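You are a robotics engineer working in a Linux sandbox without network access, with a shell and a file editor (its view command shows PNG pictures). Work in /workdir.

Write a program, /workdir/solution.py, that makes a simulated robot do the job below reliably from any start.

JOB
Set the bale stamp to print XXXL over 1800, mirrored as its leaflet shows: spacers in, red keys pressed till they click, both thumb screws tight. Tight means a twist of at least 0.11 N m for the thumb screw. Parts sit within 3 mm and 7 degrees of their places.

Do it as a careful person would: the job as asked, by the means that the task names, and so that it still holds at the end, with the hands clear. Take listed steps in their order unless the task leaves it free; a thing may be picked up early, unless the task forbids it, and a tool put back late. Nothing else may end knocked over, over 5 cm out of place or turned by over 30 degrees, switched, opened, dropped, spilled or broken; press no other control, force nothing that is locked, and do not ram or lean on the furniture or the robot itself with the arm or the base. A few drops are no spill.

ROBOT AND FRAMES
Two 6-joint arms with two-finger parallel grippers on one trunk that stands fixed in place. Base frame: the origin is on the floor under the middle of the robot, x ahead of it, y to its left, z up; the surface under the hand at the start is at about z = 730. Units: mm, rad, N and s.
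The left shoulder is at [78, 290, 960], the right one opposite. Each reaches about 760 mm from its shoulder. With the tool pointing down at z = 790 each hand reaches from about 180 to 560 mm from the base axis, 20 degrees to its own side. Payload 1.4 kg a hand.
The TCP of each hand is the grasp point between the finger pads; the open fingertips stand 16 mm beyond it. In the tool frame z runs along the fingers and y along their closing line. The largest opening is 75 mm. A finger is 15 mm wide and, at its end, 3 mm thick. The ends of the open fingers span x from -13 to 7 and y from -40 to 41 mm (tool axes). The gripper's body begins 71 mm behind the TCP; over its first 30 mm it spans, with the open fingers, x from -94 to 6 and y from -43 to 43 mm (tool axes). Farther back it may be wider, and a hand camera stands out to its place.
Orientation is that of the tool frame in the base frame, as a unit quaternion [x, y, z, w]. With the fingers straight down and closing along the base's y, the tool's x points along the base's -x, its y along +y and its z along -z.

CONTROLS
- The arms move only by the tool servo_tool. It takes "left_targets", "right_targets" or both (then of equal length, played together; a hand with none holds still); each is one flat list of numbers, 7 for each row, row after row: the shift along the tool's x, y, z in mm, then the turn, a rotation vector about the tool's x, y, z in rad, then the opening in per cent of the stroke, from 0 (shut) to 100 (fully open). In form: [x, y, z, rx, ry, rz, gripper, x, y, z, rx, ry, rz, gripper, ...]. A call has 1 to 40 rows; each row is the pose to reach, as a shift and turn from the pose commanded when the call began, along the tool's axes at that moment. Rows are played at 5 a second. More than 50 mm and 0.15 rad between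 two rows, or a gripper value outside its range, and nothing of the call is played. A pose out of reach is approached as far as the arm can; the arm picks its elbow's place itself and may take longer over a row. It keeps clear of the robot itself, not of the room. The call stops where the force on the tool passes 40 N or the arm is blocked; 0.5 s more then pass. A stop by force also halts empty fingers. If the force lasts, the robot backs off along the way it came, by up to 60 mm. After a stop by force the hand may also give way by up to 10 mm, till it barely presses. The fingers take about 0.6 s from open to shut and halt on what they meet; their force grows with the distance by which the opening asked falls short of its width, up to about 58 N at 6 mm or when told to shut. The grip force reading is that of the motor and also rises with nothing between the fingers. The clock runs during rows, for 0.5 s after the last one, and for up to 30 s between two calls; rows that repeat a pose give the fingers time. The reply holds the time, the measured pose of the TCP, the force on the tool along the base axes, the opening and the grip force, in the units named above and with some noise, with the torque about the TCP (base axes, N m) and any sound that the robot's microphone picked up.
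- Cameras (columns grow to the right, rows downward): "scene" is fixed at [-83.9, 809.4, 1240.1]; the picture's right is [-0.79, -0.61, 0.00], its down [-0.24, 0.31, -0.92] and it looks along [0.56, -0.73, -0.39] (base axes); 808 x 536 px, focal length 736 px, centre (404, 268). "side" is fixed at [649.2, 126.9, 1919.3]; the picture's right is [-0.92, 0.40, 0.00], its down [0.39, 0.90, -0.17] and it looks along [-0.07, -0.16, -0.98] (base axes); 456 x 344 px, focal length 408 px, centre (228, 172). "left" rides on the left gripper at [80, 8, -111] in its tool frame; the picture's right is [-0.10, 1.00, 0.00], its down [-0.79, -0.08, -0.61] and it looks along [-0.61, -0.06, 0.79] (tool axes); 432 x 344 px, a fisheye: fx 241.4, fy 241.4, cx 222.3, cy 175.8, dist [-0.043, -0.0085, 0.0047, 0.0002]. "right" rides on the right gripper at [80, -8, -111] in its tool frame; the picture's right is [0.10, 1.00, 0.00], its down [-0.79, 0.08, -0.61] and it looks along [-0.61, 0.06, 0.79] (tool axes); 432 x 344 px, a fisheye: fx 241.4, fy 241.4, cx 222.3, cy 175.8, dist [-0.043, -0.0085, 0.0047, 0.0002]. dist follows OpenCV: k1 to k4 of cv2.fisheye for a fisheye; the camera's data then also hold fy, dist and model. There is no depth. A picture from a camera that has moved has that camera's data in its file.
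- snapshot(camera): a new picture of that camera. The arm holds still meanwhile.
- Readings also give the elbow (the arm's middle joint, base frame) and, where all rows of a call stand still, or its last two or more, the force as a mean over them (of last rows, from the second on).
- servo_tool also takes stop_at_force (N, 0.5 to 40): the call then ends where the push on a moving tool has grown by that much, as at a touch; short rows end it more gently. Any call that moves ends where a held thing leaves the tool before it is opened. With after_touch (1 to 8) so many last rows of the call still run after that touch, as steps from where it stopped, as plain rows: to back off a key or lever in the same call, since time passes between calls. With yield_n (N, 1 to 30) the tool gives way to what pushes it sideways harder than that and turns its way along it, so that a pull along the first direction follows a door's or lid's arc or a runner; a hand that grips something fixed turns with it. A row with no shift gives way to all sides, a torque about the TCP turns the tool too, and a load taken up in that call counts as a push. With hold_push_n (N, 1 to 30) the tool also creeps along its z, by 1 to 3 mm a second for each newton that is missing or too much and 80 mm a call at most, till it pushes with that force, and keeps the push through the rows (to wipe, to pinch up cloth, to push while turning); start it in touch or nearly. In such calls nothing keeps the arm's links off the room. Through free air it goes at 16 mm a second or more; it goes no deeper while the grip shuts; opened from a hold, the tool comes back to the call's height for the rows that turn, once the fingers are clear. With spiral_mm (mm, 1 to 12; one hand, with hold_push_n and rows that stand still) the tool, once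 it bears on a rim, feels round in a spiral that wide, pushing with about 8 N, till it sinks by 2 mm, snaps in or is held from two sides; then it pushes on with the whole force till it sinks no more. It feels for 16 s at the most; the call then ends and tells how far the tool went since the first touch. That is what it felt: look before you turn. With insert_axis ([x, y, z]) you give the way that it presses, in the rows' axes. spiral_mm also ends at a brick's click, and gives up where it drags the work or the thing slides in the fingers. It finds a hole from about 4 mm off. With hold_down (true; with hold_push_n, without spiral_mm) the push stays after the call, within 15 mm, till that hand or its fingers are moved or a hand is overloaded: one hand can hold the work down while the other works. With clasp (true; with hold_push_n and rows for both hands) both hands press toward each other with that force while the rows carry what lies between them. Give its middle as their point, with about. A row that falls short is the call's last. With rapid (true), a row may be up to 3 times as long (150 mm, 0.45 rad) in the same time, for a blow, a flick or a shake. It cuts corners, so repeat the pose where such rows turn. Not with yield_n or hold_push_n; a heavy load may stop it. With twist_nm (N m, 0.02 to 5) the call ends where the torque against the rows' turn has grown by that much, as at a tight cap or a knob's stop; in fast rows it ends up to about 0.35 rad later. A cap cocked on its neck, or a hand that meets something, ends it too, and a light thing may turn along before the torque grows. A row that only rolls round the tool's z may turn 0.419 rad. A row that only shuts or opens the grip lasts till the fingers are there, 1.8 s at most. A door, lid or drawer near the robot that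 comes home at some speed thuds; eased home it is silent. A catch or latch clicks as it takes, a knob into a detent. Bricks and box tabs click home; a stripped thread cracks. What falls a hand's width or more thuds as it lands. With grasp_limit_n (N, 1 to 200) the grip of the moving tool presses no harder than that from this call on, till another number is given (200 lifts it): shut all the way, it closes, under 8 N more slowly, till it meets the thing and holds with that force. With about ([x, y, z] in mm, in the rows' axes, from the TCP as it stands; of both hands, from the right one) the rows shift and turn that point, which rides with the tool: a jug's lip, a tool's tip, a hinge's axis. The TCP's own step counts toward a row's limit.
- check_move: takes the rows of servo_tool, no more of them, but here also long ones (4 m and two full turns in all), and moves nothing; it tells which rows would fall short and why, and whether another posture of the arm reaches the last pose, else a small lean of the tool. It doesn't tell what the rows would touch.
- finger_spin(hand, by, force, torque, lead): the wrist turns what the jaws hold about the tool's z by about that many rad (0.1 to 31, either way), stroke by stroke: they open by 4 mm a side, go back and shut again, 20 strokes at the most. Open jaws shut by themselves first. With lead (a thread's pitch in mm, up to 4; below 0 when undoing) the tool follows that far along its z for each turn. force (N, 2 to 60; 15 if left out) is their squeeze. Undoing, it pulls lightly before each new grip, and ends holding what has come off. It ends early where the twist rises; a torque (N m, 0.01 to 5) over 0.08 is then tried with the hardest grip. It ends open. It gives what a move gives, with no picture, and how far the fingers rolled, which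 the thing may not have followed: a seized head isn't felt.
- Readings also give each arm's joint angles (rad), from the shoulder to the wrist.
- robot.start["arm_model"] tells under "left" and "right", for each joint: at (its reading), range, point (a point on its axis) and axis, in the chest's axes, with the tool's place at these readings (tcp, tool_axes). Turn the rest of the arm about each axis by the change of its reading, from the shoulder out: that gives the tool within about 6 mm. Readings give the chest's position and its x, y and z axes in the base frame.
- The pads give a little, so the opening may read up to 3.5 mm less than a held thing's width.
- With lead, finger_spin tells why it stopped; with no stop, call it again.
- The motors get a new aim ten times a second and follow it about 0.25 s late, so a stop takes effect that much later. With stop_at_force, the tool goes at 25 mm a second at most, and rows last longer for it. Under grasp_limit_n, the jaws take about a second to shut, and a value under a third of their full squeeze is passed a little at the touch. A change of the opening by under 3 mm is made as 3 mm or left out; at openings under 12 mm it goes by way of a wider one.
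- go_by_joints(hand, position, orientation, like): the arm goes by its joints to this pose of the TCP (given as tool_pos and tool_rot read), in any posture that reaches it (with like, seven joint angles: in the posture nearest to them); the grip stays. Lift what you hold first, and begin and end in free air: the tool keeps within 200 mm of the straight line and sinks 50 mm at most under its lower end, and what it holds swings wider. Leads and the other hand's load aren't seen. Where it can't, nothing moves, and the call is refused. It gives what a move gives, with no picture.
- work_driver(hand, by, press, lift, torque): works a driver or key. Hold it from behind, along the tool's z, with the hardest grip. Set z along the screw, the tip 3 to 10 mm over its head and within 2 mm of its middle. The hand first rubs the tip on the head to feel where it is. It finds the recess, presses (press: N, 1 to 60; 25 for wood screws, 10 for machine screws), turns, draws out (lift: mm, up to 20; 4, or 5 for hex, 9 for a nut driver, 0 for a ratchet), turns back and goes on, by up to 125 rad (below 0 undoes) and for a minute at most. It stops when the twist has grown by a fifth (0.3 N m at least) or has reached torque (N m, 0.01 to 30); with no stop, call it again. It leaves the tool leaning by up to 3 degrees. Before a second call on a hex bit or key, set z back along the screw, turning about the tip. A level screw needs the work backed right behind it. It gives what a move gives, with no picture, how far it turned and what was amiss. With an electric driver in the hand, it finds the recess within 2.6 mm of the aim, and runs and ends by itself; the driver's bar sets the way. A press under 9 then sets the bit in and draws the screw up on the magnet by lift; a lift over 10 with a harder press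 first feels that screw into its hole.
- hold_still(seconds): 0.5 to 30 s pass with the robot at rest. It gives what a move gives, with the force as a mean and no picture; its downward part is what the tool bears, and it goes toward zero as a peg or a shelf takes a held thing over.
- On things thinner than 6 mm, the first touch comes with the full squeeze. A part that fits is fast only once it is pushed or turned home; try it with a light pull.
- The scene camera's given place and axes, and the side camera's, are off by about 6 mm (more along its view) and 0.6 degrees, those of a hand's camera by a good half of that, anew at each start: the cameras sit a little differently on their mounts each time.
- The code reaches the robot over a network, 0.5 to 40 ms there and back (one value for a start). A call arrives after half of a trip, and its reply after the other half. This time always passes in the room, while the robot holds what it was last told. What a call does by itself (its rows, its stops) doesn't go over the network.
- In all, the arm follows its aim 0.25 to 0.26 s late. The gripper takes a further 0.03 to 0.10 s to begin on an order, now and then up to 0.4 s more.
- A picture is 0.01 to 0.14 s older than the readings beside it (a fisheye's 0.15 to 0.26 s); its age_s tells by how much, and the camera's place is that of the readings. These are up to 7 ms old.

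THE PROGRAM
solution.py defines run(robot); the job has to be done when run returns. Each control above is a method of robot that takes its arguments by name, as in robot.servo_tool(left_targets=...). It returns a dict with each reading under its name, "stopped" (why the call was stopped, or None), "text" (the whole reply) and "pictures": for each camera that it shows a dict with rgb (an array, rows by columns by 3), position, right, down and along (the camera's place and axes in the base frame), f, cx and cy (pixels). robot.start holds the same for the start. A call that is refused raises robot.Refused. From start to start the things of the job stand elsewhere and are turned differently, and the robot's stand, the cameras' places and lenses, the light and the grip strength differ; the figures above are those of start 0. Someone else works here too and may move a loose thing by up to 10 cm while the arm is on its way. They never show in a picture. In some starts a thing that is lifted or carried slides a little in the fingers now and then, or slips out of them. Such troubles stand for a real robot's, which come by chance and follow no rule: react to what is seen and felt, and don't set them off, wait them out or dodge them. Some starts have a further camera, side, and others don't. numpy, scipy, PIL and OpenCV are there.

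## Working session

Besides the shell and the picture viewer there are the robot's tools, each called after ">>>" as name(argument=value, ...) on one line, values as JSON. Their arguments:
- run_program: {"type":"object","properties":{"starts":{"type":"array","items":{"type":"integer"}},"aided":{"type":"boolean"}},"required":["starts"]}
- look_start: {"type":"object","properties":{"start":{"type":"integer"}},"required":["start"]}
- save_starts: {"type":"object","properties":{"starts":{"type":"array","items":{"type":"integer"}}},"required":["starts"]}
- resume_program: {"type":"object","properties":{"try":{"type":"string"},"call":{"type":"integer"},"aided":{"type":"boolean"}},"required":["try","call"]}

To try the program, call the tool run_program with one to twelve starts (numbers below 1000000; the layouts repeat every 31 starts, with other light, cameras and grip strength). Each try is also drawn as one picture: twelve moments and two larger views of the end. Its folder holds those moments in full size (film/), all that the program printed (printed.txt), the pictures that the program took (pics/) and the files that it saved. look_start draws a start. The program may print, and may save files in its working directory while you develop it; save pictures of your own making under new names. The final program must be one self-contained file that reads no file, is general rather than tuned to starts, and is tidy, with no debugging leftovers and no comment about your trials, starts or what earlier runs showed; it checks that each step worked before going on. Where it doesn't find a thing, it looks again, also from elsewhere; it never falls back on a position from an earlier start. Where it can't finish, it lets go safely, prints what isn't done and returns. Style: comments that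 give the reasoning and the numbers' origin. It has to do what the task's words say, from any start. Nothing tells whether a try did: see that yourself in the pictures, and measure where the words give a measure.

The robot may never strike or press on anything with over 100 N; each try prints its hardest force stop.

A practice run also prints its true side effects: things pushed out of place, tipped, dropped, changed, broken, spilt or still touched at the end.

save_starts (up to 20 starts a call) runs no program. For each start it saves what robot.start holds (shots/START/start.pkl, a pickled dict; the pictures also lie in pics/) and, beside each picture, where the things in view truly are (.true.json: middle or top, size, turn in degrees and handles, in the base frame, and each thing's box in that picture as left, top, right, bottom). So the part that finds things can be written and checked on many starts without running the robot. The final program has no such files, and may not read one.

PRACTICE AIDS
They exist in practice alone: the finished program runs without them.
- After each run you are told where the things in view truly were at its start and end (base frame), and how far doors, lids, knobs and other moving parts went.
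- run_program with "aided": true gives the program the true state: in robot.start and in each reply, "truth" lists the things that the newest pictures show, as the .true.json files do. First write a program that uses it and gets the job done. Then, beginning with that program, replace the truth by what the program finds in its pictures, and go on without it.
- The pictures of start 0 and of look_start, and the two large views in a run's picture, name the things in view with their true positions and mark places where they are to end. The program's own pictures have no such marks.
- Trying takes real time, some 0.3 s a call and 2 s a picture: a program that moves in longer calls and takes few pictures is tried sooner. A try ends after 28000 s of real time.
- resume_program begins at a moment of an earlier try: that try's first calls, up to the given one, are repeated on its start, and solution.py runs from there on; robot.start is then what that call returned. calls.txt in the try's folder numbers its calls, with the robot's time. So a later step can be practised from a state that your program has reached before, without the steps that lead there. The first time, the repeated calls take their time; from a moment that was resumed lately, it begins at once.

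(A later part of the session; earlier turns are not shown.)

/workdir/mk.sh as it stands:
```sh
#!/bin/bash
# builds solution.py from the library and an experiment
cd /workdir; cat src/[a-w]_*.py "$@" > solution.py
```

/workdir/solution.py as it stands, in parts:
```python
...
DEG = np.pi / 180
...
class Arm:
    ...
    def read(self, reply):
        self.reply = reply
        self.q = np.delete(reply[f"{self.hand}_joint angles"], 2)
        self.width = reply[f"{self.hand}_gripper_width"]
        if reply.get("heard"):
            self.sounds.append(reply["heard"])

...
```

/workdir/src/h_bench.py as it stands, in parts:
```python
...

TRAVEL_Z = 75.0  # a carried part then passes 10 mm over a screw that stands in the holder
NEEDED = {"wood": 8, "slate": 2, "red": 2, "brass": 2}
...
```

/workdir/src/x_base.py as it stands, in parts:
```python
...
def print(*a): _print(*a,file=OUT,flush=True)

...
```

```bash
cd /workdir && cat src/j_drag.py src/k_job.py src/x_dev.py; cat dev.py dry.py lv.py tr.py
```

```text
# ======================================================================================
# Where the holder has to lie. Blocks are set with the hand turned along the rows, and the
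# screws are turned with it upright, and both shorten the reach. So a holder that lies far
# off is first drawn nearer, as a person would do.
# ======================================================================================

# The leaflet's rows from the handle's end on, which is the order in which they print.
ROWS = (("X", "X", "X", "L", "spacer", "key"), ("1", "8", "0", "0", "spacer", "key"))
SCREW_ENTERED, SCREW_HOME = 25.7, 20.0  # height of its middle at the thread's start and end
HEAD_GRIP = 6.5 + PINCH[2] - 0.4  # the upright TCP's height over a screw's middle


def longest_run(usable):
    """The first index and the length of the longest run of True in a cyclic array."""
    runs = np.array([np.cumprod(np.roll(usable, -k, -1), -1).sum(-1) for k in range(usable.shape[-1])])
    return runs.argmax(0), runs.max(0)


def holder_costs(arms, holders):
    """How awkward the whole job is with the holder at each of the poses (n, 4, 4)."""
    cost = 0.0
    for x, y in itertools.product((-48, 0, 45), ROW_Y):
        tools = holders[:, None, None] @ pose([x, y, WALL_TOP + 1.5]) @ PINCHINGS[::12, 3:6]
        each = np.array([awkwardness(arm, tools) for arm in arms])
        cost += np.clip(each.min((0, 2)), 0.1, 2).mean(1) + 3 * np.isinf(each).all((0, 2, 3))
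        cost += np.minimum(each.min((2, 3)), 0.6).mean(0)  # if both arms reach, less is passed over
    for x in BOSS_X:
        tools = holders[:, None] @ pose([x, 0, WALL_TOP + 5]) @ PINCHINGS[:, 3]
        stroke = np.max([longest_run(arm.ease(tools) > 0.08)[1] for arm in arms], 0)
        cost += 0.4 * ramp(stroke, 12, 7) + 8 * ramp(stroke, 8, 4)
    return cost


def plan_drag(arms, holder, fixed, movable):
    """The holder's poses along the best way to where the job is easiest; it has to keep off
    the fixed parts, and each movable one on the way costs a transfer."""
    xs, ys, yaws = np.arange(-60, 131, 10), np.arange(-170, 21, 10), np.arange(-25, 26, 5) * DEG
    steps = np.stack(np.meshgrid(xs, ys, yaws, indexing="ij"), -1)
    poses = np.array([slid(holder, step) for step in steps.reshape(-1, 3)])

    def room(part):
        corners = inv(poses) @ np.c_[apply(part.T, part.shape.corners) * [1, 1, 0] + 4 * UP,
                                     np.ones(len(part.shape.corners))].T
        return np.min([box_distance(np.swapaxes(corners[:, :3], 1, 2), *box).min(1)
                       for box in (PLATE_BOX, HANDLE_BOX)], 0)

    toll = 0.1 + sum(0.15 * ramp(room(part), 14, 6) + 50 * (room(part) < 5) for part in fixed)
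    plate = np.swapaxes(poses[:, :3] @ np.c_[CORNERS * PLATE_BOX[1], np.ones(8)].T, 1, 2)
    toll = toll + 50 * ~on_board(plate, 5).all(1)
    touched = np.array([room(part) < 10 for part in movable], bool).reshape(len(movable), len(poses))
    index = np.arange(len(poses)).reshape(steps.shape[:3])
    edges = []
    for move in itertools.product((-1, 0, 1), repeat=3):
        a, b = (index[tuple(slice(max(k * m, 0), min(k * m, 0) or None) for m in move)].ravel()
                for k in (-1, 1))
        edges.append((toll[b] * norm(move) + 0.4 * (touched[:, b] & ~touched[:, a]).sum(0), a, b))
    weight, a, b = np.concatenate(edges, 1)
    start = norm(steps, axis=-1).argmin()
    length, before = csgraph.dijkstra(csr_matrix((weight, (a.astype(int), b.astype(int)))),
                                      indices=start, return_predecessors=True)
    way = [np.argmin(length + holder_costs(arms, poses) + 0.5 * (index.ravel() != start))]
    while way[-1] != start:
        way.append(before[way[-1]])
    return poses[way[::-1]], [part for part, hit in zip(movable, touched) if hit[way[:-1]].any()]


def drag_grip(arms, way, heights):
    """The best grip, over the near channel's frame, for taking the holder along that way."""
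    best, width = Grip(np.inf, None, None, 0, 0), 2 * FRAME_HALF[1]
    own = HeightMap()
    for box in HOLDER_BOXES:
        own.add(*box)
    for arm, x, heading, tilt in itertools.product(arms, range(-40, 41, 20), (0, np.pi), (0, 12, 25, 38, 48)):
        tool = pinching(np.array([x, ROW_Y[1], PLATE_TOP + 2.5]), heading, tilt * DEG)
        points = hand_points(arm.hand, width + 7, 0.5)
        if own.headroom(tool, points) > 1 and heights.headroom(way @ tool, points).min() > 1:
            cost = awkwardness(arm, way @ tool).max() + abs(x - 15) / 400
            best = min(best, Grip(cost, arm, tool, width + 7, width), key=lambda grip: grip.cost)
    return best


# ======================================================================================
# The job
# ======================================================================================

def seats():
    """Each part's kind and pose in the holder, in the leaflet's order: the upper row's types,
    the lower row's, the spacers, the keys and the screws."""
    blocks = []
    for row, y in zip(ROWS, ROW_Y):
        x = CHANNEL_HALF[0]
        for kind in row:
            width, _, height = SHAPES[kind].size
            blocks.append(Slot(kind, pose([x - width / 2, y, PLATE_TOP + height / 2])))
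            x -= width
    blocks.sort(key=lambda slot: {"spacer": 1, "key": 2}.get(slot.kind, 0))
    return blocks + [Slot("screw", pose([x, 0, SCREW_ENTERED])) for x in BOSS_X]


SEATS = seats()
PAD_GIVE = 1.1  # the opening reads this much less than a held block's width
HOVER = 40.0  # from this high over a grip, the camera sees the part between the fingers


class Job(Bench):
    def __init__(self, robot):
        super().__init__(robot)
        self.drags_left = 3

    def slot(self, seat):
        return Slot(SEATS[seat].kind, self.holder @ SEATS[seat].T)

    def seated(self, seat):
        return next((part for part in self.parts if part.seat == seat), None)

    def loose(self):
        return [part for part in self.parts if part.seat is None and part.kind not in BYSTANDERS]

    def undone(self):
        """The seats that are empty, or whose key or screw is not fast yet."""
        return [seat for seat, (kind, _) in enumerate(SEATS)
                if not self.seated(seat) or (kind in ("key", "screw") and not self.seated(seat).fast)]

    def step(self):
        """Does the next thing that the state of the bench calls for."""
        if self.stale:
            return self.survey()
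        if self.drags_left:
            return self.bring_holder()
        seat = self.undone()[0]
        part = self.seated(seat)
        if part is None:
            return self.fill(seat)
        return self.press(part) if part.kind == "key" else self.tighten(part)

    # ---- Choosing what to move ----

    def fill(self, seat):
        """Makes one transfer toward filling the seat."""
        slot = self.slot(seat)
        parts = [part for part in self.loose() if part.kind == slot.kind]
        if not parts and slot.kind in TYPE_WIDTH:
            parts = [part for part in self.loose() if part.kind in ("wide", "narrow")]
        if not parts:
            raise Trouble(f"no loose {slot.kind} was found")
        plans = []
        for part in parts:
            heights = self.obstacles(part)
            transfer = plan_transfer(self.arms, part, slot, heights, heights if part.doubtful else None)
            plans += [(transfer, part)] if transfer else []
        if plans:
            return self.transfer(*min(plans, key=lambda plan: plan[0].cost), seat)
        for other in sorted(self.loose(), key=lambda other: norm(other.place - parts[0].place))[1:4]:
            if norm(other.place - parts[0].place) < 90 and self.put_aside(other, [(parts[0].T, (120, 120, 120))]):
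                return None
        raise Trouble(f"the {slot.kind} cannot be gripped where it lies")

    def put_aside(self, part, boxes, holder=None):
        """Moves a part out of the boxes, if it can be gripped, to where it is handy for later."""
        keep_off = HeightMap()
        for box in boxes:
            keep_off.add(*box)
        seat = next((seat for seat in SEATS if seat.kind == part.kind), SEATS[0])
        slot = Slot(seat.kind, (self.holder if holder is None else holder) @ seat.T)
        transfer = plan_transfer(self.arms, part, slot, self.obstacles(part), keep_off)
        if transfer:
            self.transfer(transfer, part, None)
        return transfer is not None

    def bring_holder(self):
        fixed = [part for part in self.parts if part.kind in BYSTANDERS]
        way, in_the_way = plan_drag(self.arms, self.holder, fixed, self.loose())
        say("drag", gap(way[0], way[-1]), [p.kind for p in in_the_way])  # DEV
        if len(way) == 1:
            self.drags_left = 0
        elif not in_the_way:
            self.drag(way)
        elif not any(self.put_aside(part, [box for T in way for box in holder_boxes(T)[:2]], way[-1])
                     for part in in_the_way):
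            raise Trouble("the holder's way cannot be cleared")

    # ---- Handling ----

    def drag(self, way):
        """Slides the holder over the board through the poses of the way."""
        _, arm, tool, opening, width = drag_grip(self.arms, way, self.obstacles(holder=False))
        self.drags_left -= 1
        if arm is None:
            raise Trouble("the holder cannot be gripped")
        self.go(arm, raised(self.holder @ tool, HOVER), opening=opening)
        self.look_at_holder(arm)
        self.close_on(arm, self.holder @ tool, width)
        tool = inv(self.holder) @ arm.tool
        way = [self.holder, *way[1:]]
        arm.glide([nudged(A, gap(A, B) * k / 5) @ tool for A, B in zip(way, way[1:]) for k in range(1, 6)])
        rep(arm, "dragged")  # DEV
        arm.glide([arm.tool] * 2)  # takes the strain off, so that the hand does not spring on
        self.put_holder(slid(self.holder, gap(self.holder, arm.tool @ inv(tool))[[0, 1, 5]]))
        self.let_go(arm, opening)
        self.look_at_holder(arm, 6)
        if norm(gap(self.holder, way[-1]) * [1, 1, 1, 0, 0, 100]) < 15:
            self.drags_left = 0

    def look_at_holder(self, arm, holder_mm=1.5):
        view = self.look(arm, holder_mm)
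        if view.holder_share < 0.4:
            self.locate(view, 10)
        if view.holder_share < 0.4:
            raise Trouble("the holder is not where it was")
        return view

    def close_on(self, arm, tool, width):
        """Comes down to the tool pose and shuts the fingers on something of that width."""
        if self.stale:
            raise Trouble("a part has been moved")
        if arm.land(tool, 28)[2] > 3 or not arm.exact:
            raise Trouble("the fingers came down on something")
        arm.grip(0, 5)
        rep(arm, "shut")  # DEV
        if abs(arm.width + PAD_GIVE - width) > (9 if 25 < width < 35 else 4):
            arm.grip(min(width + 10, STROKE))
            raise Trouble("the fingers did not close on the part as it was seen")

    def let_go(self, arm, opening):
        """Opens the fingers and rises to where the camera sees what they have left."""
        arm.grip(opening, 4)
        arm.part = None
        self.go(arm, raised(arm.tool, HOVER))

    def transfer(self, transfer, part, seat):
        arm = transfer.grip.arm
        say("transfer", part.kind, part.place, part.T[:3, 2], arm.hand, "%.2f" % transfer.cost, transfer.final, "tilt %.0f" % (-np.arcsin(transfer.grip.tool[2, 0]) / DEG), transfer.goal[:3, 3], transfer.goal[:3, 2])  # DEV
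        goal = inv(self.holder) @ transfer.goal
        if not self.take(part, transfer.grip):
            return
        if not transfer.final:
            self.put_down(arm, transfer.goal)
        elif part.kind == "screw":
            self.set_screw(arm, goal, seat)
        else:
            self.set_block(arm, goal, seat)

    def take(self, part, grip):
        """Looks at the part from just above the grip, and grips it where it then is."""
        arm, tool = grip.arm, inv(part.T) @ grip.tool
        self.go(arm, raised(grip.tool, HOVER), opening=grip.opening)
        T, score = part.refitted([self.look(arm)], self.boxes(part))
        say("refit", gap(part.T, T), "%.2f" % score)  # DEV
        if score < 0.38:
            raise Trouble(f"the {part.kind} is not where it was")
        part.T = pose(T[:3, 3], part.T[:3, :3]) if part.shape.round and abs(T[2, 2]) > 0.95 else T
        self.close_on(arm, part.T @ tool, grip.width)
        # The pads have centred the part between them and squared it up.
        arm.part, arm.held = part, inv(tool)
        off = gap(arm.held, inv(arm.tool) @ part.T)
        arm.held = nudged(arm.held, off * [1, 0, 1, 0, 1, 0])
        return True

    def carry(self, arm, T):
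        """Takes the held part to the pose T in free air, and checks that it is still held."""
        self.go(arm, T @ inv(arm.held))
        if arm.width < 8:
            self.parts.remove(arm.part)
            arm.part = None
            raise Trouble("a part slipped out of the fingers")

    def put_down(self, arm, goal):
        part = arm.part
        self.carry(arm, raised(goal, 30))
        self.look(arm)
        arm.land(raised(goal, 0.7) @ inv(arm.held), 25, free=False)
        rep(arm, "down")  # DEV
        part.T = settled(part.shape, arm.tool @ arm.held)
        self.let_go(arm, arm.width + 14)
        view = self.look(arm)
        T, part.score = part.refitted([view], self.boxes(part))
        say("put", gap(part.T, T), "%.2f" % part.score)  # DEV
        part.T = T
        if part.score < 0.38:
            raise Trouble(f"the {part.kind} did not come to rest as it was put down")
        self.study(part, [view])

    def set_block(self, arm, goal, seat):
        """Lowers the block 3 mm short of its neighbour and slides it up to that, which also
        closes any gap in the row. A key has no such room in the channel, so it slides up
        while it is still over the wall."""
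        part = arm.part

        def at(x, z):
            return self.holder @ shifted(goal, [x, 0, z])

        self.carry(arm, at(-3, 29))
        self.look_at_holder(arm)
        level, from_hand = (WALL_TOP - PLATE_TOP + 3 if part.kind == "key" else 2.5), inv(arm.held)
        off = arm.land(at(-3, level) @ from_hand, 27 - level, free=False)
        rep(arm, "in %s" % off)  # DEV
        if off[2] > 3:
            raise Trouble(f"the {part.kind} did not go into its channel")
        arm.glide([at(x, level - 1) @ from_hand for x in (-2, -1, 0, 1, 1.5)])
        rep(arm, "slid")  # DEV
        if part.kind == "key":
            arm.glide([at(0, z) @ from_hand for z in np.arange(level - 1, 0, -1.5)])
            rep(arm, "keyed")  # DEV
        own = inv(self.holder) @ arm.tool @ arm.held
        say("own", gap(goal, own))  # DEV
        if own[2, 3] - goal[2, 3] > 7:
            raise Trouble(f"the {part.kind} did not go into its channel")
        part.T, part.seat = at(0, 3 * (part.kind == "key")), seat
        self.let_go(arm, 32)
        self.check_seated(part, [self.look_at_holder(arm)])

    def check_seated(self, part, views):
        T, score = part.refitted(views, self.boxes(part), SLIDING / 2)
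        off = gap(part.T, T)
        say("seated", part.kind, off, "%.2f" % score)  # DEV

    def press(self, key):
        """Presses the key down with the shut fingertips, 3 mm farther each time, till it clicks.

        The arm gives about 1 mm for each 1.5 N, and the click comes at some 20 N."""
        top = np.r_[key.place[:2], PLATE_TOP + key.shape.size[2]]
        tools = pose(top, self.holder[:3, :3]) @ PINCHINGS[::3, 3:6].reshape(-1, 4, 4)
        costs = np.array([awkwardness(arm, tools) + 0.1 * (arm is not self.working) for arm in self.arms])
        a, k = np.unravel_index(costs.argmin(), costs.shape)
        arm, tool = self.arms[a], inv(self.holder) @ tools[k]
        self.go(arm, raised(tools[k], 20), opening=0)
        self.look_at_holder(arm)
        arm.sounds.clear()
        arm.land(raised(self.holder @ tool, 5), free=False)
        for depth in range(5, 21, 3):
            arm.play([arm.joints_for(raised(self.holder @ tool, rest - depth)) + arm.lead for rest in (2, 1, 0, 0)])
            rep(arm, "press %d" % depth)  # DEV
            key.fast = any("snap" in sound or "click" in sound for sound in arm.sounds)
            if key.fast or not arm.exact:
                break
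        self.go(arm, raised(self.holder @ tool, HOVER))
        if not key.fast:
            raise Trouble("a key did not click")
        key.T[2, 3] = SEATS[key.seat].T[2, 3]

    def set_screw(self, arm, goal, seat):
        """Feels the screw's tip into its hole, where it sinks 3.3 mm before the thread begins."""
        screw = arm.part
        self.carry(arm, raised(self.holder @ goal, 18))
        self.look_at_holder(arm)
        tool = self.holder @ goal @ inv(arm.held)
        across = tool[:3, 1]
        for ahead, aside in ((0, 0), (1.5, 0), (-1.5, 0), (0, 1.5), (0, -1.5), (3, 0), (-3, 0)):
            tried = shifted(tool, ahead * np.cross(across, UP) + aside * across - 1.5 * UP)
            off = arm.land(tried, free=False)
            rep(arm, "screw in %s" % off)  # DEV
            if off[2] < 3:
                break
        else:
            raise Trouble("a screw did not go into its hole")
        screw.T, screw.seat = self.holder @ goal, seat
        self.let_go(arm, 38)

    def tighten(self, screw):
        """Turns the screw in, stroke by stroke, until its twist shows it tight."""
        def at(heading):
            return tool_pose(screw.place + HEAD_GRIP * UP, heading)

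        tools, heights = np.array([at(heading) for heading in HEADINGS]), self.obstacles(screw)
        runs = [longest_run((arm.ease(tools) > 0.03) & (arm.ease(raised(tools, 30)) > 0)
                            & (heights.headroom(raised(tools, -6), hand_points(arm.hand, 38, 2)) > 0))
                for arm in self.arms]
        (first, count), arm = max(zip(runs, self.arms), key=lambda pair: pair[0][1])
        sweep = min((count - 1) // 2 * 2, 12) * HEADINGS[1]
        start = (first + (count - 1) / 2) * HEADINGS[1] + sweep / 2
        say("tighten", arm.hand, start / DEG, sweep / DEG)  # DEV
        if sweep <= 0:
            raise Trouble("a screw is out of reach")
        self.go(arm, raised(at(start), 16), opening=38)
        turned = 0.0
        while turned < 9 * 2 * np.pi:
            self.look_at_holder(arm)
            arm.land(at(start))
            arm.grip(0, 4)
            if not 21 < arm.width < 25.5:
                raise Trouble("the fingers did not close on the screw's head")
            near_home = screw.place[2] < SCREW_HOME + 1.6
            angles = np.linspace(0, sweep, int(sweep / (0.05 if near_home else 0.12)) + 2)[1:]
            free = arm.glide([raised(at(start - a), -a / (2 * np.pi)) for a in angles], twist_nm=0.25)
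            rep(arm, "stroke %s" % (1e3 * (arm.q - arm.goal)).round())  # DEV
            turned += sweep
            screw.T[2, 3] = max(screw.place[2] - sweep / (2 * np.pi), SCREW_HOME)
            if not free:
                say(arm.reply["text"][:400])  # DEV
                screw.fast = True
                self.let_go(arm, 38)
                self.look_at_holder(arm, 5)
                return
            arm.grip(38, 3)
            back = [arm.joints_for(raised(at(start - a), 22)) for a in np.linspace(sweep, 0, int(sweep / 0.13) + 2)]
            arm.land(raised(at(start), 14), 8, way=back)
        raise Trouble("a screw did not get tight")

    def recover(self):
        """After a trouble: puts down what is held, frees the hand, and has the bench surveyed."""
        arm = self.working
        self.stale = True
        if arm and arm.part:
            spots, costs = parking_costs([arm], self.obstacles(), HeightMap())
            t = np.abs(np.sin(TILTS) + arm.tool[2, 0]).argmin()
            cost = costs[0, :, :, t] + norm(spots - arm.tool[:3, 3], axis=1)[:, None] / 1000
            s, h = np.unravel_index(cost.argmin(), cost.shape)
            self.put_down(arm, resting(arm.part.shape, (PINCHINGS[h, t] @ arm.held)[:3, :3], spots[s], 0))
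        elif arm and arm.opening == 0 and arm.width > 3:
            arm.grip(arm.width + 10, 4)


def run(robot):
    job, troubles = Job(robot), 0
    for _ in range(90):
        if not job.undone() or troubles > 5:
            break
        try:
            job.step()
        except Trouble as trouble:
            say("TROUBLE", trouble)  # DEV
            troubles += 1
            job.recover()
    for arm in job.arms:
        job.park(arm)
    say("undone", job.undone())  # DEV


import pickle,time,traceback
np.set_printoptions(precision=2,suppress=True,linewidth=200)
LOG=[];OUT=open('out.txt','w')
SH={'figure eight type':'8','figure nought type':'0','figure one type':'1','figure seven type':'7','letter l type':'L','letter m type':'M','letter x type':'X','locking key':'key','spacer block':'spacer','thumb screw':'screw'}
def say(*a):
    print(*a,file=OUT,flush=True)
    if a[0] in('TROUBLE','undone'): print(len(LOG),*a)
class S: tag='';truth={}
class Spy:
    def __init__(s,r): s.r=r
    def __getattr__(s,k): return getattr(s.r,k)
    def snapshot(s,camera):
        S.last=s.r.snapshot(camera=camera);return S.last
    def servo_tool(s,**k):
        r=s.r.servo_tool(**k)
        if r['stopped'] or r.get('heard'): say('EVENT',r['time_s'],r['stopped'],r.get('heard'))
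        return r
def rep(A,tag):
    r=A.reply;h=A.hand
    say(' ',tag,h[0],r['time_s'],'at',A.tool[:3,3],'F',r[h+'_contact_force'],'M',r[h+'_ft_torque'],'w',A.width)
_look=Bench.look
def look(B,A,*a,**k):
    S.B=B;C=A.expected_camera(A.q)[0];v=_look(B,A,*a,**k);tag=[f.name for f in traceback.extract_stack()[:-1] if not f.name.startswith(('look','close_up'))][-1]
    LOG.append(dict(cam=A.hand,pic=S.last['pictures'][A.hand],q=A.q,width=A.width,truth=S.last.get('truth'),C=v.C,H=B.holder,tag=tag,mount=A.mount(),tool=A.tool,W=B.board,
        held=(A.part.kind,A.held.copy()) if A.part else None,parts=[(p.kind,p.T.copy(),p.seat) for p in B.lying()],slab=B.slab()))
    say('  look',v.number,A.hand[0],tag,gap(C@inv(A.mount()),v.C@inv(A.mount()))[:3],'%.2f %.2f'%(v.board_share,v.holder_share),None if B.holder is None else gap(np.eye(4),B.holder)[[0,1,5]]*[1,1,1/DEG],'STALE'*int(B.stale and tag!='tour'))
    return v
Bench.look=look
_survey=Bench.survey
def survey(B):
    _survey(B);say('survey',' '.join('%s%s(%.0f,%.0f)%.2f'%(p.kind,'' if p.T[2,2]>.9 else '^',*p.place[:2],p.score) for p in B.parts if p.seat is None),'seated',sorted(p.seat for p in B.parts if p.seat is not None))
Bench.survey=survey
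_run=run
def run(robot):
    t0=time.time()
    try: _run(Spy(robot))
    finally: pickle.dump(LOG,open('log.pkl','wb'));print(round(time.time()-t0),round(time.process_time()))
import os
os.environ['OMP_NUM_THREADS']='1';os.environ['OPENBLAS_NUM_THREADS']='1'
import glob,pickle,json,time,sys
for _f in sorted(glob.glob('/workdir/src/[a-w]_*.py')): exec(compile(open(_f).read(),_f,'exec'))
np.set_printoptions(precision=2,suppress=True,linewidth=200)
def start(s): return pickle.load(open(f'/workdir/shots/{s}/start.pkl','rb'))
def show(ims,cols,name='a'):
    h=max(i.shape[0] for i in ims);w=max(i.shape[1] for i in ims)
    M=np.zeros((h*((len(ims)+cols-1)//cols),w*cols,3),np.uint8)
    for j,i in enumerate(ims):
        i=np.clip(i,0,255).astype(np.uint8)
        if i.ndim==2:i=np.dstack([i]*3)
        M[j//cols*h:,j%cols*w:][:i.shape[0],:i.shape[1]]=i
    cv2.imwrite(f'/workdir/v/{name}.png',M[...,::-1])
def big(rgb,s): return cv2.resize(np.clip(rgb,0,255).astype(np.uint8),None,fx=s,fy=s,interpolation=cv2.INTER_CUBIC)
def dots(im,px,s,c=(255,0,0),r=1):
    for p in np.reshape(px,(-1,2)): cv2.circle(im,tuple(int(v) for v in np.round(((p+.5)*s-.5)*16)),int(r*16),c,-1,16,4)
def label(im,t,p=(2,10),c=(255,255,0),sz=.4): cv2.putText(im,str(t),(int(p[0]),int(p[1])),0,sz,c,1,16)
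SH={'figure eight type':'8','figure nought type':'0','figure one type':'1','figure seven type':'7','letter l type':'L','letter m type':'M','letter x type':'X','locking key':'key','spacer block':'spacer','thumb screw':'screw'}
BOARDS=pickle.load(open('/workdir/boards.pkl','rb'))
def load(run):
    L=pickle.load(open(sorted(glob.glob(f'/workdir/runs/{run}'))[-1]+'/log.pkl','rb'));o=[]
    for k,l in enumerate(L):
        v=View(l['pic']);v.C=l['C'];v.l=l;v.n=k;v.opening=l['width'];v.free&=~grown(gripper_mask(v,l['mount'],l['width']),3);o.append(v)
    return o
def truths(views,s):
    W=BOARDS[s%31];d={}
    for v in views:
        for t in v.l['truth'] or []:
            if t['name'] in SH:
                p=apply(inv(W),t['centre'])
                for k in list(d):
                    if norm(d[k]['p']-p)<8: del d[k]
                d[t['name'],tuple(p.round())]=dict(kind=SH[t['name']],p=p,yaw=t['yaw']*DEG-yaw_of(W),tilt=t['tilt'],size=t['size'],n=v.n,ft=t['foot_top_z'])
    return list(d.values())
# runs solution.py against a kinematic stand-in that always returns the start's pictures
import os,sys,pickle
os.makedirs('/tmp/dry',exist_ok=True);os.chdir('/tmp/dry')
exec(compile(open('/workdir/solution.py').read(),'/workdir/solution.py','exec'))
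sys.path.insert(0,'/workdir');import tr
class Fake:
    class Refused(Exception): pass
    def __init__(s,n):
        s.start=pickle.load(open(f'/workdir/shots/{n}/start.pkl','rb'));s.r=dict(s.start,stopped=None);s.truth=tr.truth(n)
        s.aim={h:forward(h,np.delete(s.start[h+'_joint angles'],2)) for h in SIDE}
    def set(s,h,T):
        s.aim[h]=T;s.r=dict(s.r);s.r[h+'_joint angles']=np.insert(inverse(h,T),2,0);return s.r
    def go_by_joints(s,hand,position,orientation,like=None): return s.set(hand,pose(position,Rotation.from_quat(orientation).as_matrix()))
    def servo_tool(s,**k):
        for h in SIDE:
            if h+'_targets' in k:
                R=np.reshape(k[h+'_targets'],(-1,7));assert len(R)<=40
                P=[np.eye(4)]+[nudged(np.eye(4),r) for r in R]
                for a,b in zip(P,P[1:]): g=gap(a,b);assert norm(g[:3])<50 and norm(g[3:])<.15,g
                s.set(h,s.aim[h]@P[-1]);s.r['time_s']+=.5+.2*len(R)
        return s.r
    def snapshot(s,camera): return dict(pictures=s.start['pictures'],truth=s.truth)
def fit_camera(view,spread,holder,*a):
    view.information=np.eye(6);view.board_share=view.holder_share=0;return holder
f=Fake(int(sys.argv[1]));run(f);print(f.r['time_s'],len(LOG))
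from dev import *
# lv.py run cols scale crop idx...
run=sys.argv[1];L=pickle.load(open(glob.glob(f'runs/{run}*')[-1]+'/log.pkl','rb'))
cols=int(sys.argv[2]);s=float(sys.argv[3]);x0,y0,x1,y1=eval(sys.argv[4]);o=[]
for k in sys.argv[5:]:
    l=L[int(k)];im=big(l['pic']['rgb'][y0:y1,x0:x1]*1.15,s);label(im,k+' '+l['tag']);o.append(im)
show(o,cols)
import json,glob,os
def truth(s):
    out=[]
    for f in glob.glob(f'/workdir/shots/{s}/pics/*.true.json'):
        for t in json.load(open(f))['things']:
            if not any(t['name']==o['name'] and t.get('centre')==o.get('centre') for o in out): out.append(t)
    return out
```

```bash
cd /workdir && python - <<'E'
p='src/h_bench.py';s=open(p).read()
s=s.replace('TRAVEL_Z = 75.0','HEADINGS = np.arange(24) * 15 * DEG\nTRAVEL_Z = 75.0',1)
open(p,'w').write(s)
E
./mk.sh src/x_dev.py && cd /tmp && python -c "exec(open('/workdir/solution.py').read())" && cd /workdir && cat > lint.py <<'E'
# crude undefined-name and unused-name check
import ast,sys,builtins,symtable,re
src=open('/workdir/solution.py').read();tree=ast.parse(src)
top=symtable.symtable(src,'s','exec');G={s.get_name() for s in top.get_symbols() if s.is_assigned() or s.is_imported() or s.is_namespace()}
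def walk(t):
    for s in t.get_symbols():
        n=s.get_name()
        if s.is_global() and s.is_referenced() and n not in G and not hasattr(builtins,n): print('undefined',n,'in',t.get_name())
        if t.get_type()=='function' and s.is_local() and not s.is_referenced() and n not in('_','self') and not any(n in [x.get_name() for x in c.get_symbols()] for c in t.get_children()): print('unused local',n,'in',t.get_name())
    for c in t.get_children(): walk(c)
walk(top)
names=set(G)|{n.name for n in ast.walk(tree) if isinstance(n,ast.FunctionDef)}|{n.attr for n in ast.walk(tree) if isinstance(n,ast.Attribute) and isinstance(n.ctx,ast.Store)}
for n in sorted(names):
    if len(re.findall(r'\b'+n+r'\b',src))<2 and not n.startswith('__'): print('unused',n)
E
python lint.py
```

```text
unused local value in slopes
unused local opening in finger_section
unused local side in finger_section
unused local z in finger_section
unused local outer in finger_section
unused local opening in gripper_mask
unused local side in gripper_mask
unused local edges in match_fingers
unused local reach in match_fingers
unused local x in lambda
unused local opening in hand_points
unused local ys in hand_points
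unused local .0 in genexpr
unused local holder in holder_boxes
unused local .0 in genexpr
unused local reach in search
unused local .0 in genexpr
unused local side in __init__
unused local other in __init__
unused local .0 in genexpr
unused local .0 in genexpr
unused local way in rating
unused local boxes in best_views
unused local place in fit_blob
unused local level in fit_blob
unused local .0 in genexpr
unused local part in face_poses
unused local wagged in land
unused local .0 in genexpr
unused local without in lying
unused local .0 in genexpr
unused local .0 in genexpr
unused local distances in viewpoint
unused local .0 in genexpr
unused local .0 in genexpr
unused local .0 in genexpr
unused local .0 in genexpr
unused local risk in grips
unused local pick in costs_to_go
unused local tools in holder_costs
unused local holder in plan_drag
unused local corners in room
unused local .0 in genexpr
unused local .0 in genexpr
unused local .0 in genexpr
unused local .0 in genexpr
unused local .0 in genexpr
unused local .0 in genexpr
unused local tools in tighten
unused local heights in tighten
unused local .0 in genexpr
unused local .0 in genexpr
unused NEEDED
unused SH
unused TUMBLING
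unused on_level
unused yaw_of
```

```bash
cd /workdir && sed -i '/unused local/d' lint.py && timeout 300 python dry.py 12 2>&1 | tail -8; cut -c1-200 /tmp/dry/out.txt | tail -20
```

```text
24 TROUBLE the holder was not found
36 TROUBLE the holder was not found
48 TROUBLE the holder was not found
60 TROUBLE the holder was not found
72 TROUBLE the holder was not found
72 undone [0, 1, 2, 3, 4, 5, 6, 7, 8, 9, 10, 11, 12, 13]
21 21
414.9 72
  look 55 r tour [0. 0. 0.] 0.00 0.00 None 
  look 56 r tour [0. 0. 0.] 0.00 0.00 None 
  look 57 r tour [0. 0. 0.] 0.00 0.00 None 
  look 58 r tour [0. 0. 0.] 0.00 0.00 None 
  look 59 r tour [0. 0. 0.] 0.00 0.00 None 
TROUBLE the holder was not found
  look 60 r tour [0. 0. 0.] 0.00 0.00 None 
  look 61 r tour [0. 0. 0.] 0.00 0.00 None 
  look 62 r tour [0. 0. 0.] 0.00 0.00 None 
  look 63 r tour [0. 0. 0.] 0.00 0.00 None 
  look 64 r tour [0. 0. 0.] 0.00 0.00 None 
  look 65 r tour [0. 0. 0.] 0.00 0.00 None 
  look 66 l tour [0. 0. 0.] 0.00 0.00 None 
  look 67 l tour [0. 0. 0.] 0.00 0.00 None 
  look 68 l tour [0. 0. 0.] 0.00 0.00 None 
  look 69 l tour [0. 0. 0.] 0.00 0.00 None 
  look 70 l tour [0. 0. 0.] 0.00 0.00 None 
  look 71 l tour [0. 0. 0.] 0.00 0.00 None 
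TROUBLE the holder was not found
undone [0, 1, 2, 3, 4, 5, 6, 7, 8, 9, 10, 11, 12, 13]
```

>>> run_program(starts=[12,2,20,30], aided=true)

```text
start 12: the program ran to its end; ended at 1023 s after 295 calls; force stops 0; side effects: none; picture: runs/014_start12/film.png
truly, at the start (base frame, mm): letter x type middle [229.0, 168.0, 752.0], turned -63.0 degrees; letter x type middle [447.0, 389.0, 752.0], turned 156.0 degrees; letter x type middle [306.0, 400.0, 752.0], turned 128.0 degrees; letter l type middle [528.0, 126.0, 752.0], turned -122.0 degrees; spacer block middle [271.0, 144.0, 750.0], turned 75.0 degrees; figure one type middle [476.0, 273.0, 752.0], turned -156.0 degrees; figure eight type middle [274.0, 80.0, 752.0], turned 103.0 degrees; figure nought type middle [372.0, 374.0, 752.0], turned 93.0 degrees; figure nought type middle [334.0, 71.0, 752.0], turned 39.0 degrees; spacer block middle [321.0, 126.0, 750.0], turned 1.0 degrees; locking key middle [454.0, -109.0, 751.0], turned -159.0 degrees; locking key middle [279.0, -63.0, 751.0], turned 10.0 degrees; thumb screw middle [526.0, -69.0, 751.0], turned 62.0 degrees; thumb screw middle [221.0, 90.0, 751.0], turned -76.0 degrees; figure seven type middle [270.0, 226.0, 752.0], turned -85.0 degrees; letter m type middle [335.0, 164.0, 752.0], turned -95.0 degrees
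truly, at the end (base frame, mm): letter x type middle [384.0, -42.0, 752.0], turned 15.0 degrees; letter x type middle [464.0, 50.0, 760.0], turned 86.0 degrees; letter x type middle [466.0, 74.0, 760.0], turned 87.0 degrees; letter l type middle [528.0, 126.0, 752.0], turned -122.0 degrees; spacer block middle [271.0, 144.0, 750.0], turned 75.0 degrees; figure one type middle [476.0, 273.0, 752.0], turned -156.0 degrees; figure eight type middle [274.0, 80.0, 752.0], turned 102.0 degrees; figure nought type middle [372.0, 374.0, 752.0], turned 93.0 degrees; figure nought type middle [334.0, 71.0, 752.0], turned 39.0 degrees; spacer block middle [321.0, 126.0, 750.0], turned 1.0 degrees; locking key middle [454.0, -109.0, 751.0], turned -159.0 degrees; locking key middle [279.0, -63.0, 751.0], turned 10.0 degrees; thumb screw middle [526.0, -69.0, 751.0], turned 62.0 degrees; thumb screw middle [221.0, 90.0, 751.0], turned -76.0 degrees; small square tray middle [320.0, -390.0, 741.0], turned -90.0 degrees; thread reel middle [365.0, -280.0, 757.0], turned 90.0 degrees
39 TROUBLE the holder is not where it was
59 TROUBLE the holder is not where it was
73 TROUBLE the X did not go into its channel
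89 TROUBLE the X did not go into its channel
104 TROUBLE the fingers came down on something
118 TROUBLE the X did not go into its channel
120 undone [0, 1, 2, 3, 4, 5, 6, 7, 8, 9, 10, 11, 12, 13]
733 190

start 2: the program ran to its end; ended at 807 s after 246 calls; force stops 0; side effects: none; picture: runs/014_start2/film.png
truly, at the start (base frame, mm): letter x type middle [375.0, 49.0, 752.0], turned 154.0 degrees; letter x type middle [431.0, 110.0, 752.0], turned 59.0 degrees; letter x type middle [361.0, -4.0, 752.0], turned -51.0 degrees; letter l type middle [321.0, -63.0, 752.0], turned 124.0 degrees; spacer block middle [441.0, 49.0, 750.0], turned -40.0 degrees; figure one type middle [538.0, 270.0, 752.0], turned -111.0 degrees; figure eight type middle [519.0, 343.0, 752.0], turned 75.0 degrees; figure nought type middle [324.0, 379.0, 752.0], turned -67.0 degrees; figure nought type middle [400.0, 398.0, 752.0], turned 168.0 degrees; spacer block middle [426.0, -191.0, 750.0], turned 84.0 degrees; locking key middle [534.0, -102.0, 751.0], turned -90.0 degrees; locking key middle [340.0, -127.0, 751.0], turned -34.0 degrees; thumb screw middle [647.0, -10.0, 751.0], turned -67.0 degrees; thumb screw middle [513.0, -183.0, 751.0], turned -134.0 degrees; figure seven type middle [370.0, 226.0, 752.0], turned -85.0 degrees; letter m type middle [435.0, 164.0, 752.0], turned -95.0 degrees
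truly, at the end (base frame, mm): letter x type middle [477.0, -13.0, 760.0], turned -111.0 degrees; letter x type middle [485.0, 6.0, 760.0], turned 69.0 degrees; letter x type middle [491.0, 25.0, 760.0], turned 70.0 degrees; letter l type middle [510.0, 170.0, 752.0], turned 90.0 degrees; spacer block middle [384.0, 101.0, 750.0], turned 180.0 degrees; figure one type middle [538.0, 270.0, 752.0], turned -111.0 degrees; figure eight type middle [519.0, 343.0, 752.0], turned 75.0 degrees; figure nought type middle [324.0, 379.0, 752.0], turned -67.0 degrees; figure nought type middle [400.0, 398.0, 752.0], turned 168.0 degrees; spacer block middle [426.0, -191.0, 750.0], turned 84.0 degrees; locking key middle [534.0, -102.0, 751.0], turned -90.0 degrees; locking key middle [340.0, -127.0, 751.0], turned -34.0 degrees; thumb screw middle [647.0, -10.0, 751.0], turned -67.0 degrees; thumb screw middle [513.0, -183.0, 751.0], turned -134.0 degrees; small square tray middle [420.0, -390.0, 741.0], turned -90.0 degrees; spare label bundle middle [385.0, -278.0, 742.0], turned -84.0 degrees
36 TROUBLE the L did not go into its channel
50 TROUBLE no loose X was found
62 TROUBLE no loose X was found
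74 TROUBLE no loose X was found
86 TROUBLE no loose X was found
98 TROUBLE no loose X was found
98 undone [0, 1, 2, 3, 4, 5, 6, 7, 8, 9, 10, 11, 12, 13]
589 158

start 20: the program ran to its end; ended at 1004 s after 308 calls; force stops 0; side effects: none; picture: runs/014_start20/film.png
truly, at the start (base frame, mm): letter x type middle [468.0, 236.0, 752.0], turned 111.0 degrees; letter x type middle [536.0, 162.0, 752.0], turned 3.0 degrees; letter x type middle [470.0, 89.0, 752.0], turned -32.0 degrees; letter l type middle [260.0, 149.0, 742.0], turned -179.0 degrees; spacer block middle [351.0, -40.0, 750.0], turned -90.0 degrees; figure one type middle [329.0, 268.0, 752.0], turned -115.0 degrees; figure eight type middle [297.0, -247.0, 752.0], turned 62.0 degrees; figure nought type middle [552.0, 90.0, 752.0], turned 143.0 degrees; figure nought type middle [366.0, 168.0, 752.0], turned -121.0 degrees; spacer block middle [572.0, -242.0, 750.0], turned 95.0 degrees; locking key middle [592.0, -299.0, 751.0], turned -129.0 degrees; locking key middle [363.0, -175.0, 751.0], turned -77.0 degrees; thumb screw middle [420.0, -286.0, 751.0], turned -161.0 degrees; thumb screw middle [590.0, -179.0, 751.0], turned -90.0 degrees; blue work board middle [435.0, -50.0, 742.0], turned -90.0 degrees; stamp type holder middle [495.0, -89.0, 749.0], turned -90.0 degrees
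truly, at the end (base frame, mm): letter x type middle [459.0, -188.0, 752.0], turned 90.0 degrees; letter x type middle [536.0, 162.0, 752.0], turned 3.0 degrees; letter x type middle [514.0, -83.0, 760.0], turned -81.0 degrees; letter l type middle [260.0, 149.0, 742.0], turned -179.0 degrees; spacer block middle [351.0, -40.0, 750.0], turned -90.0 degrees; figure one type middle [329.0, 268.0, 752.0], turned -115.0 degrees; figure eight type middle [297.0, -247.0, 752.0], turned 62.0 degrees; figure nought type middle [552.0, 90.0, 752.0], turned 143.0 degrees; figure nought type middle [366.0, 168.0, 752.0], turned -120.0 degrees; spacer block middle [572.0, -242.0, 750.0], turned 95.0 degrees; locking key middle [592.0, -299.0, 751.0], turned -129.0 degrees; locking key middle [363.0, -175.0, 751.0], turned -77.0 degrees; thumb screw middle [420.0, -286.0, 751.0], turned -161.0 degrees; thumb screw middle [590.0, -179.0, 751.0], turned -90.0 degrees; spare label bundle middle [335.0, -428.0, 742.0], turned -84.0 degrees; thread reel middle [415.0, -430.0, 757.0], turned 90.0 degrees
28 TROUBLE the X did not go into its channel
50 TROUBLE the X did not go into its channel
66 TROUBLE the X did not go into its channel
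82 TROUBLE the X did not go into its channel
98 TROUBLE the X did not go into its channel
114 TROUBLE the X did not go into its channel
116 undone [0, 1, 2, 3, 4, 5, 6, 7, 8, 9, 10, 11, 12, 13]
729 175

start 30: the program ran to its end; ended at 1058 s after 326 calls; force stops 0; side effects: none; picture: runs/014_start30/film.png
truly, at the start (base frame, mm): letter x type middle [398.0, 96.0, 752.0], turned 124.0 degrees; letter x type middle [587.0, 418.0, 752.0], turned 79.0 degrees; letter x type middle [387.0, 16.0, 752.0], turned 139.0 degrees; letter l type middle [544.0, 311.0, 752.0], turned -144.0 degrees; spacer block middle [624.0, 212.0, 750.0], turned 91.0 degrees; figure one type middle [502.0, 320.0, 752.0], turned -115.0 degrees; figure eight type middle [354.0, 77.0, 752.0], turned 97.0 degrees; figure nought type middle [429.0, 336.0, 752.0], turned -157.0 degrees; figure nought type middle [387.0, 461.0, 752.0], turned 45.0 degrees; spacer block middle [563.0, -133.0, 750.0], turned 81.0 degrees; locking key middle [456.0, 178.0, 751.0], turned 0.0 degrees; locking key middle [330.0, 122.0, 751.0], turned -73.0 degrees; thumb screw middle [471.0, -132.0, 751.0], turned -153.0 degrees; thumb screw middle [374.0, 143.0, 751.0], turned 14.0 degrees; spare label bundle middle [385.0, -228.0, 742.0], turned -84.0 degrees; thread reel middle [465.0, -230.0, 757.0], turned 90.0 degrees
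truly, at the end (base frame, mm): letter x type middle [468.0, 13.0, 760.0], turned 69.0 degrees; letter x type middle [475.0, 31.0, 760.0], turned -111.0 degrees; letter x type middle [461.0, -6.0, 760.0], turned 69.0 degrees; letter l type middle [482.0, 50.0, 760.0], turned -111.0 degrees; spacer block middle [624.0, 212.0, 750.0], turned 91.0 degrees; figure one type middle [408.0, 11.0, 760.0], turned -111.0 degrees; figure eight type middle [414.0, 27.0, 760.0], turned 69.0 degrees; figure nought type middle [421.0, 47.0, 760.0], turned 69.0 degrees; figure nought type middle [430.0, 71.0, 760.0], turned -111.0 degrees; spacer block middle [563.0, -133.0, 750.0], turned 81.0 degrees; locking key middle [456.0, 178.0, 751.0], turned 0.0 degrees; locking key middle [330.0, 122.0, 751.0], turned -73.0 degrees; thumb screw middle [471.0, -132.0, 751.0], turned -153.0 degrees; thumb screw middle [374.0, 143.0, 751.0], turned 14.0 degrees; small square tray middle [420.0, -340.0, 741.0], turned -90.0 degrees; figure seven type middle [370.0, 276.0, 752.0], turned -85.0 degrees
67 TROUBLE the fingers came down on something
79 TROUBLE no loose X was found
91 TROUBLE no loose X was found
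103 TROUBLE no loose X was found
115 TROUBLE no loose X was found
127 TROUBLE no loose X was found
127 undone [0, 1, 2, 3, 4, 5, 6, 7, 8, 9, 10, 11, 12, 13]
761 180
```

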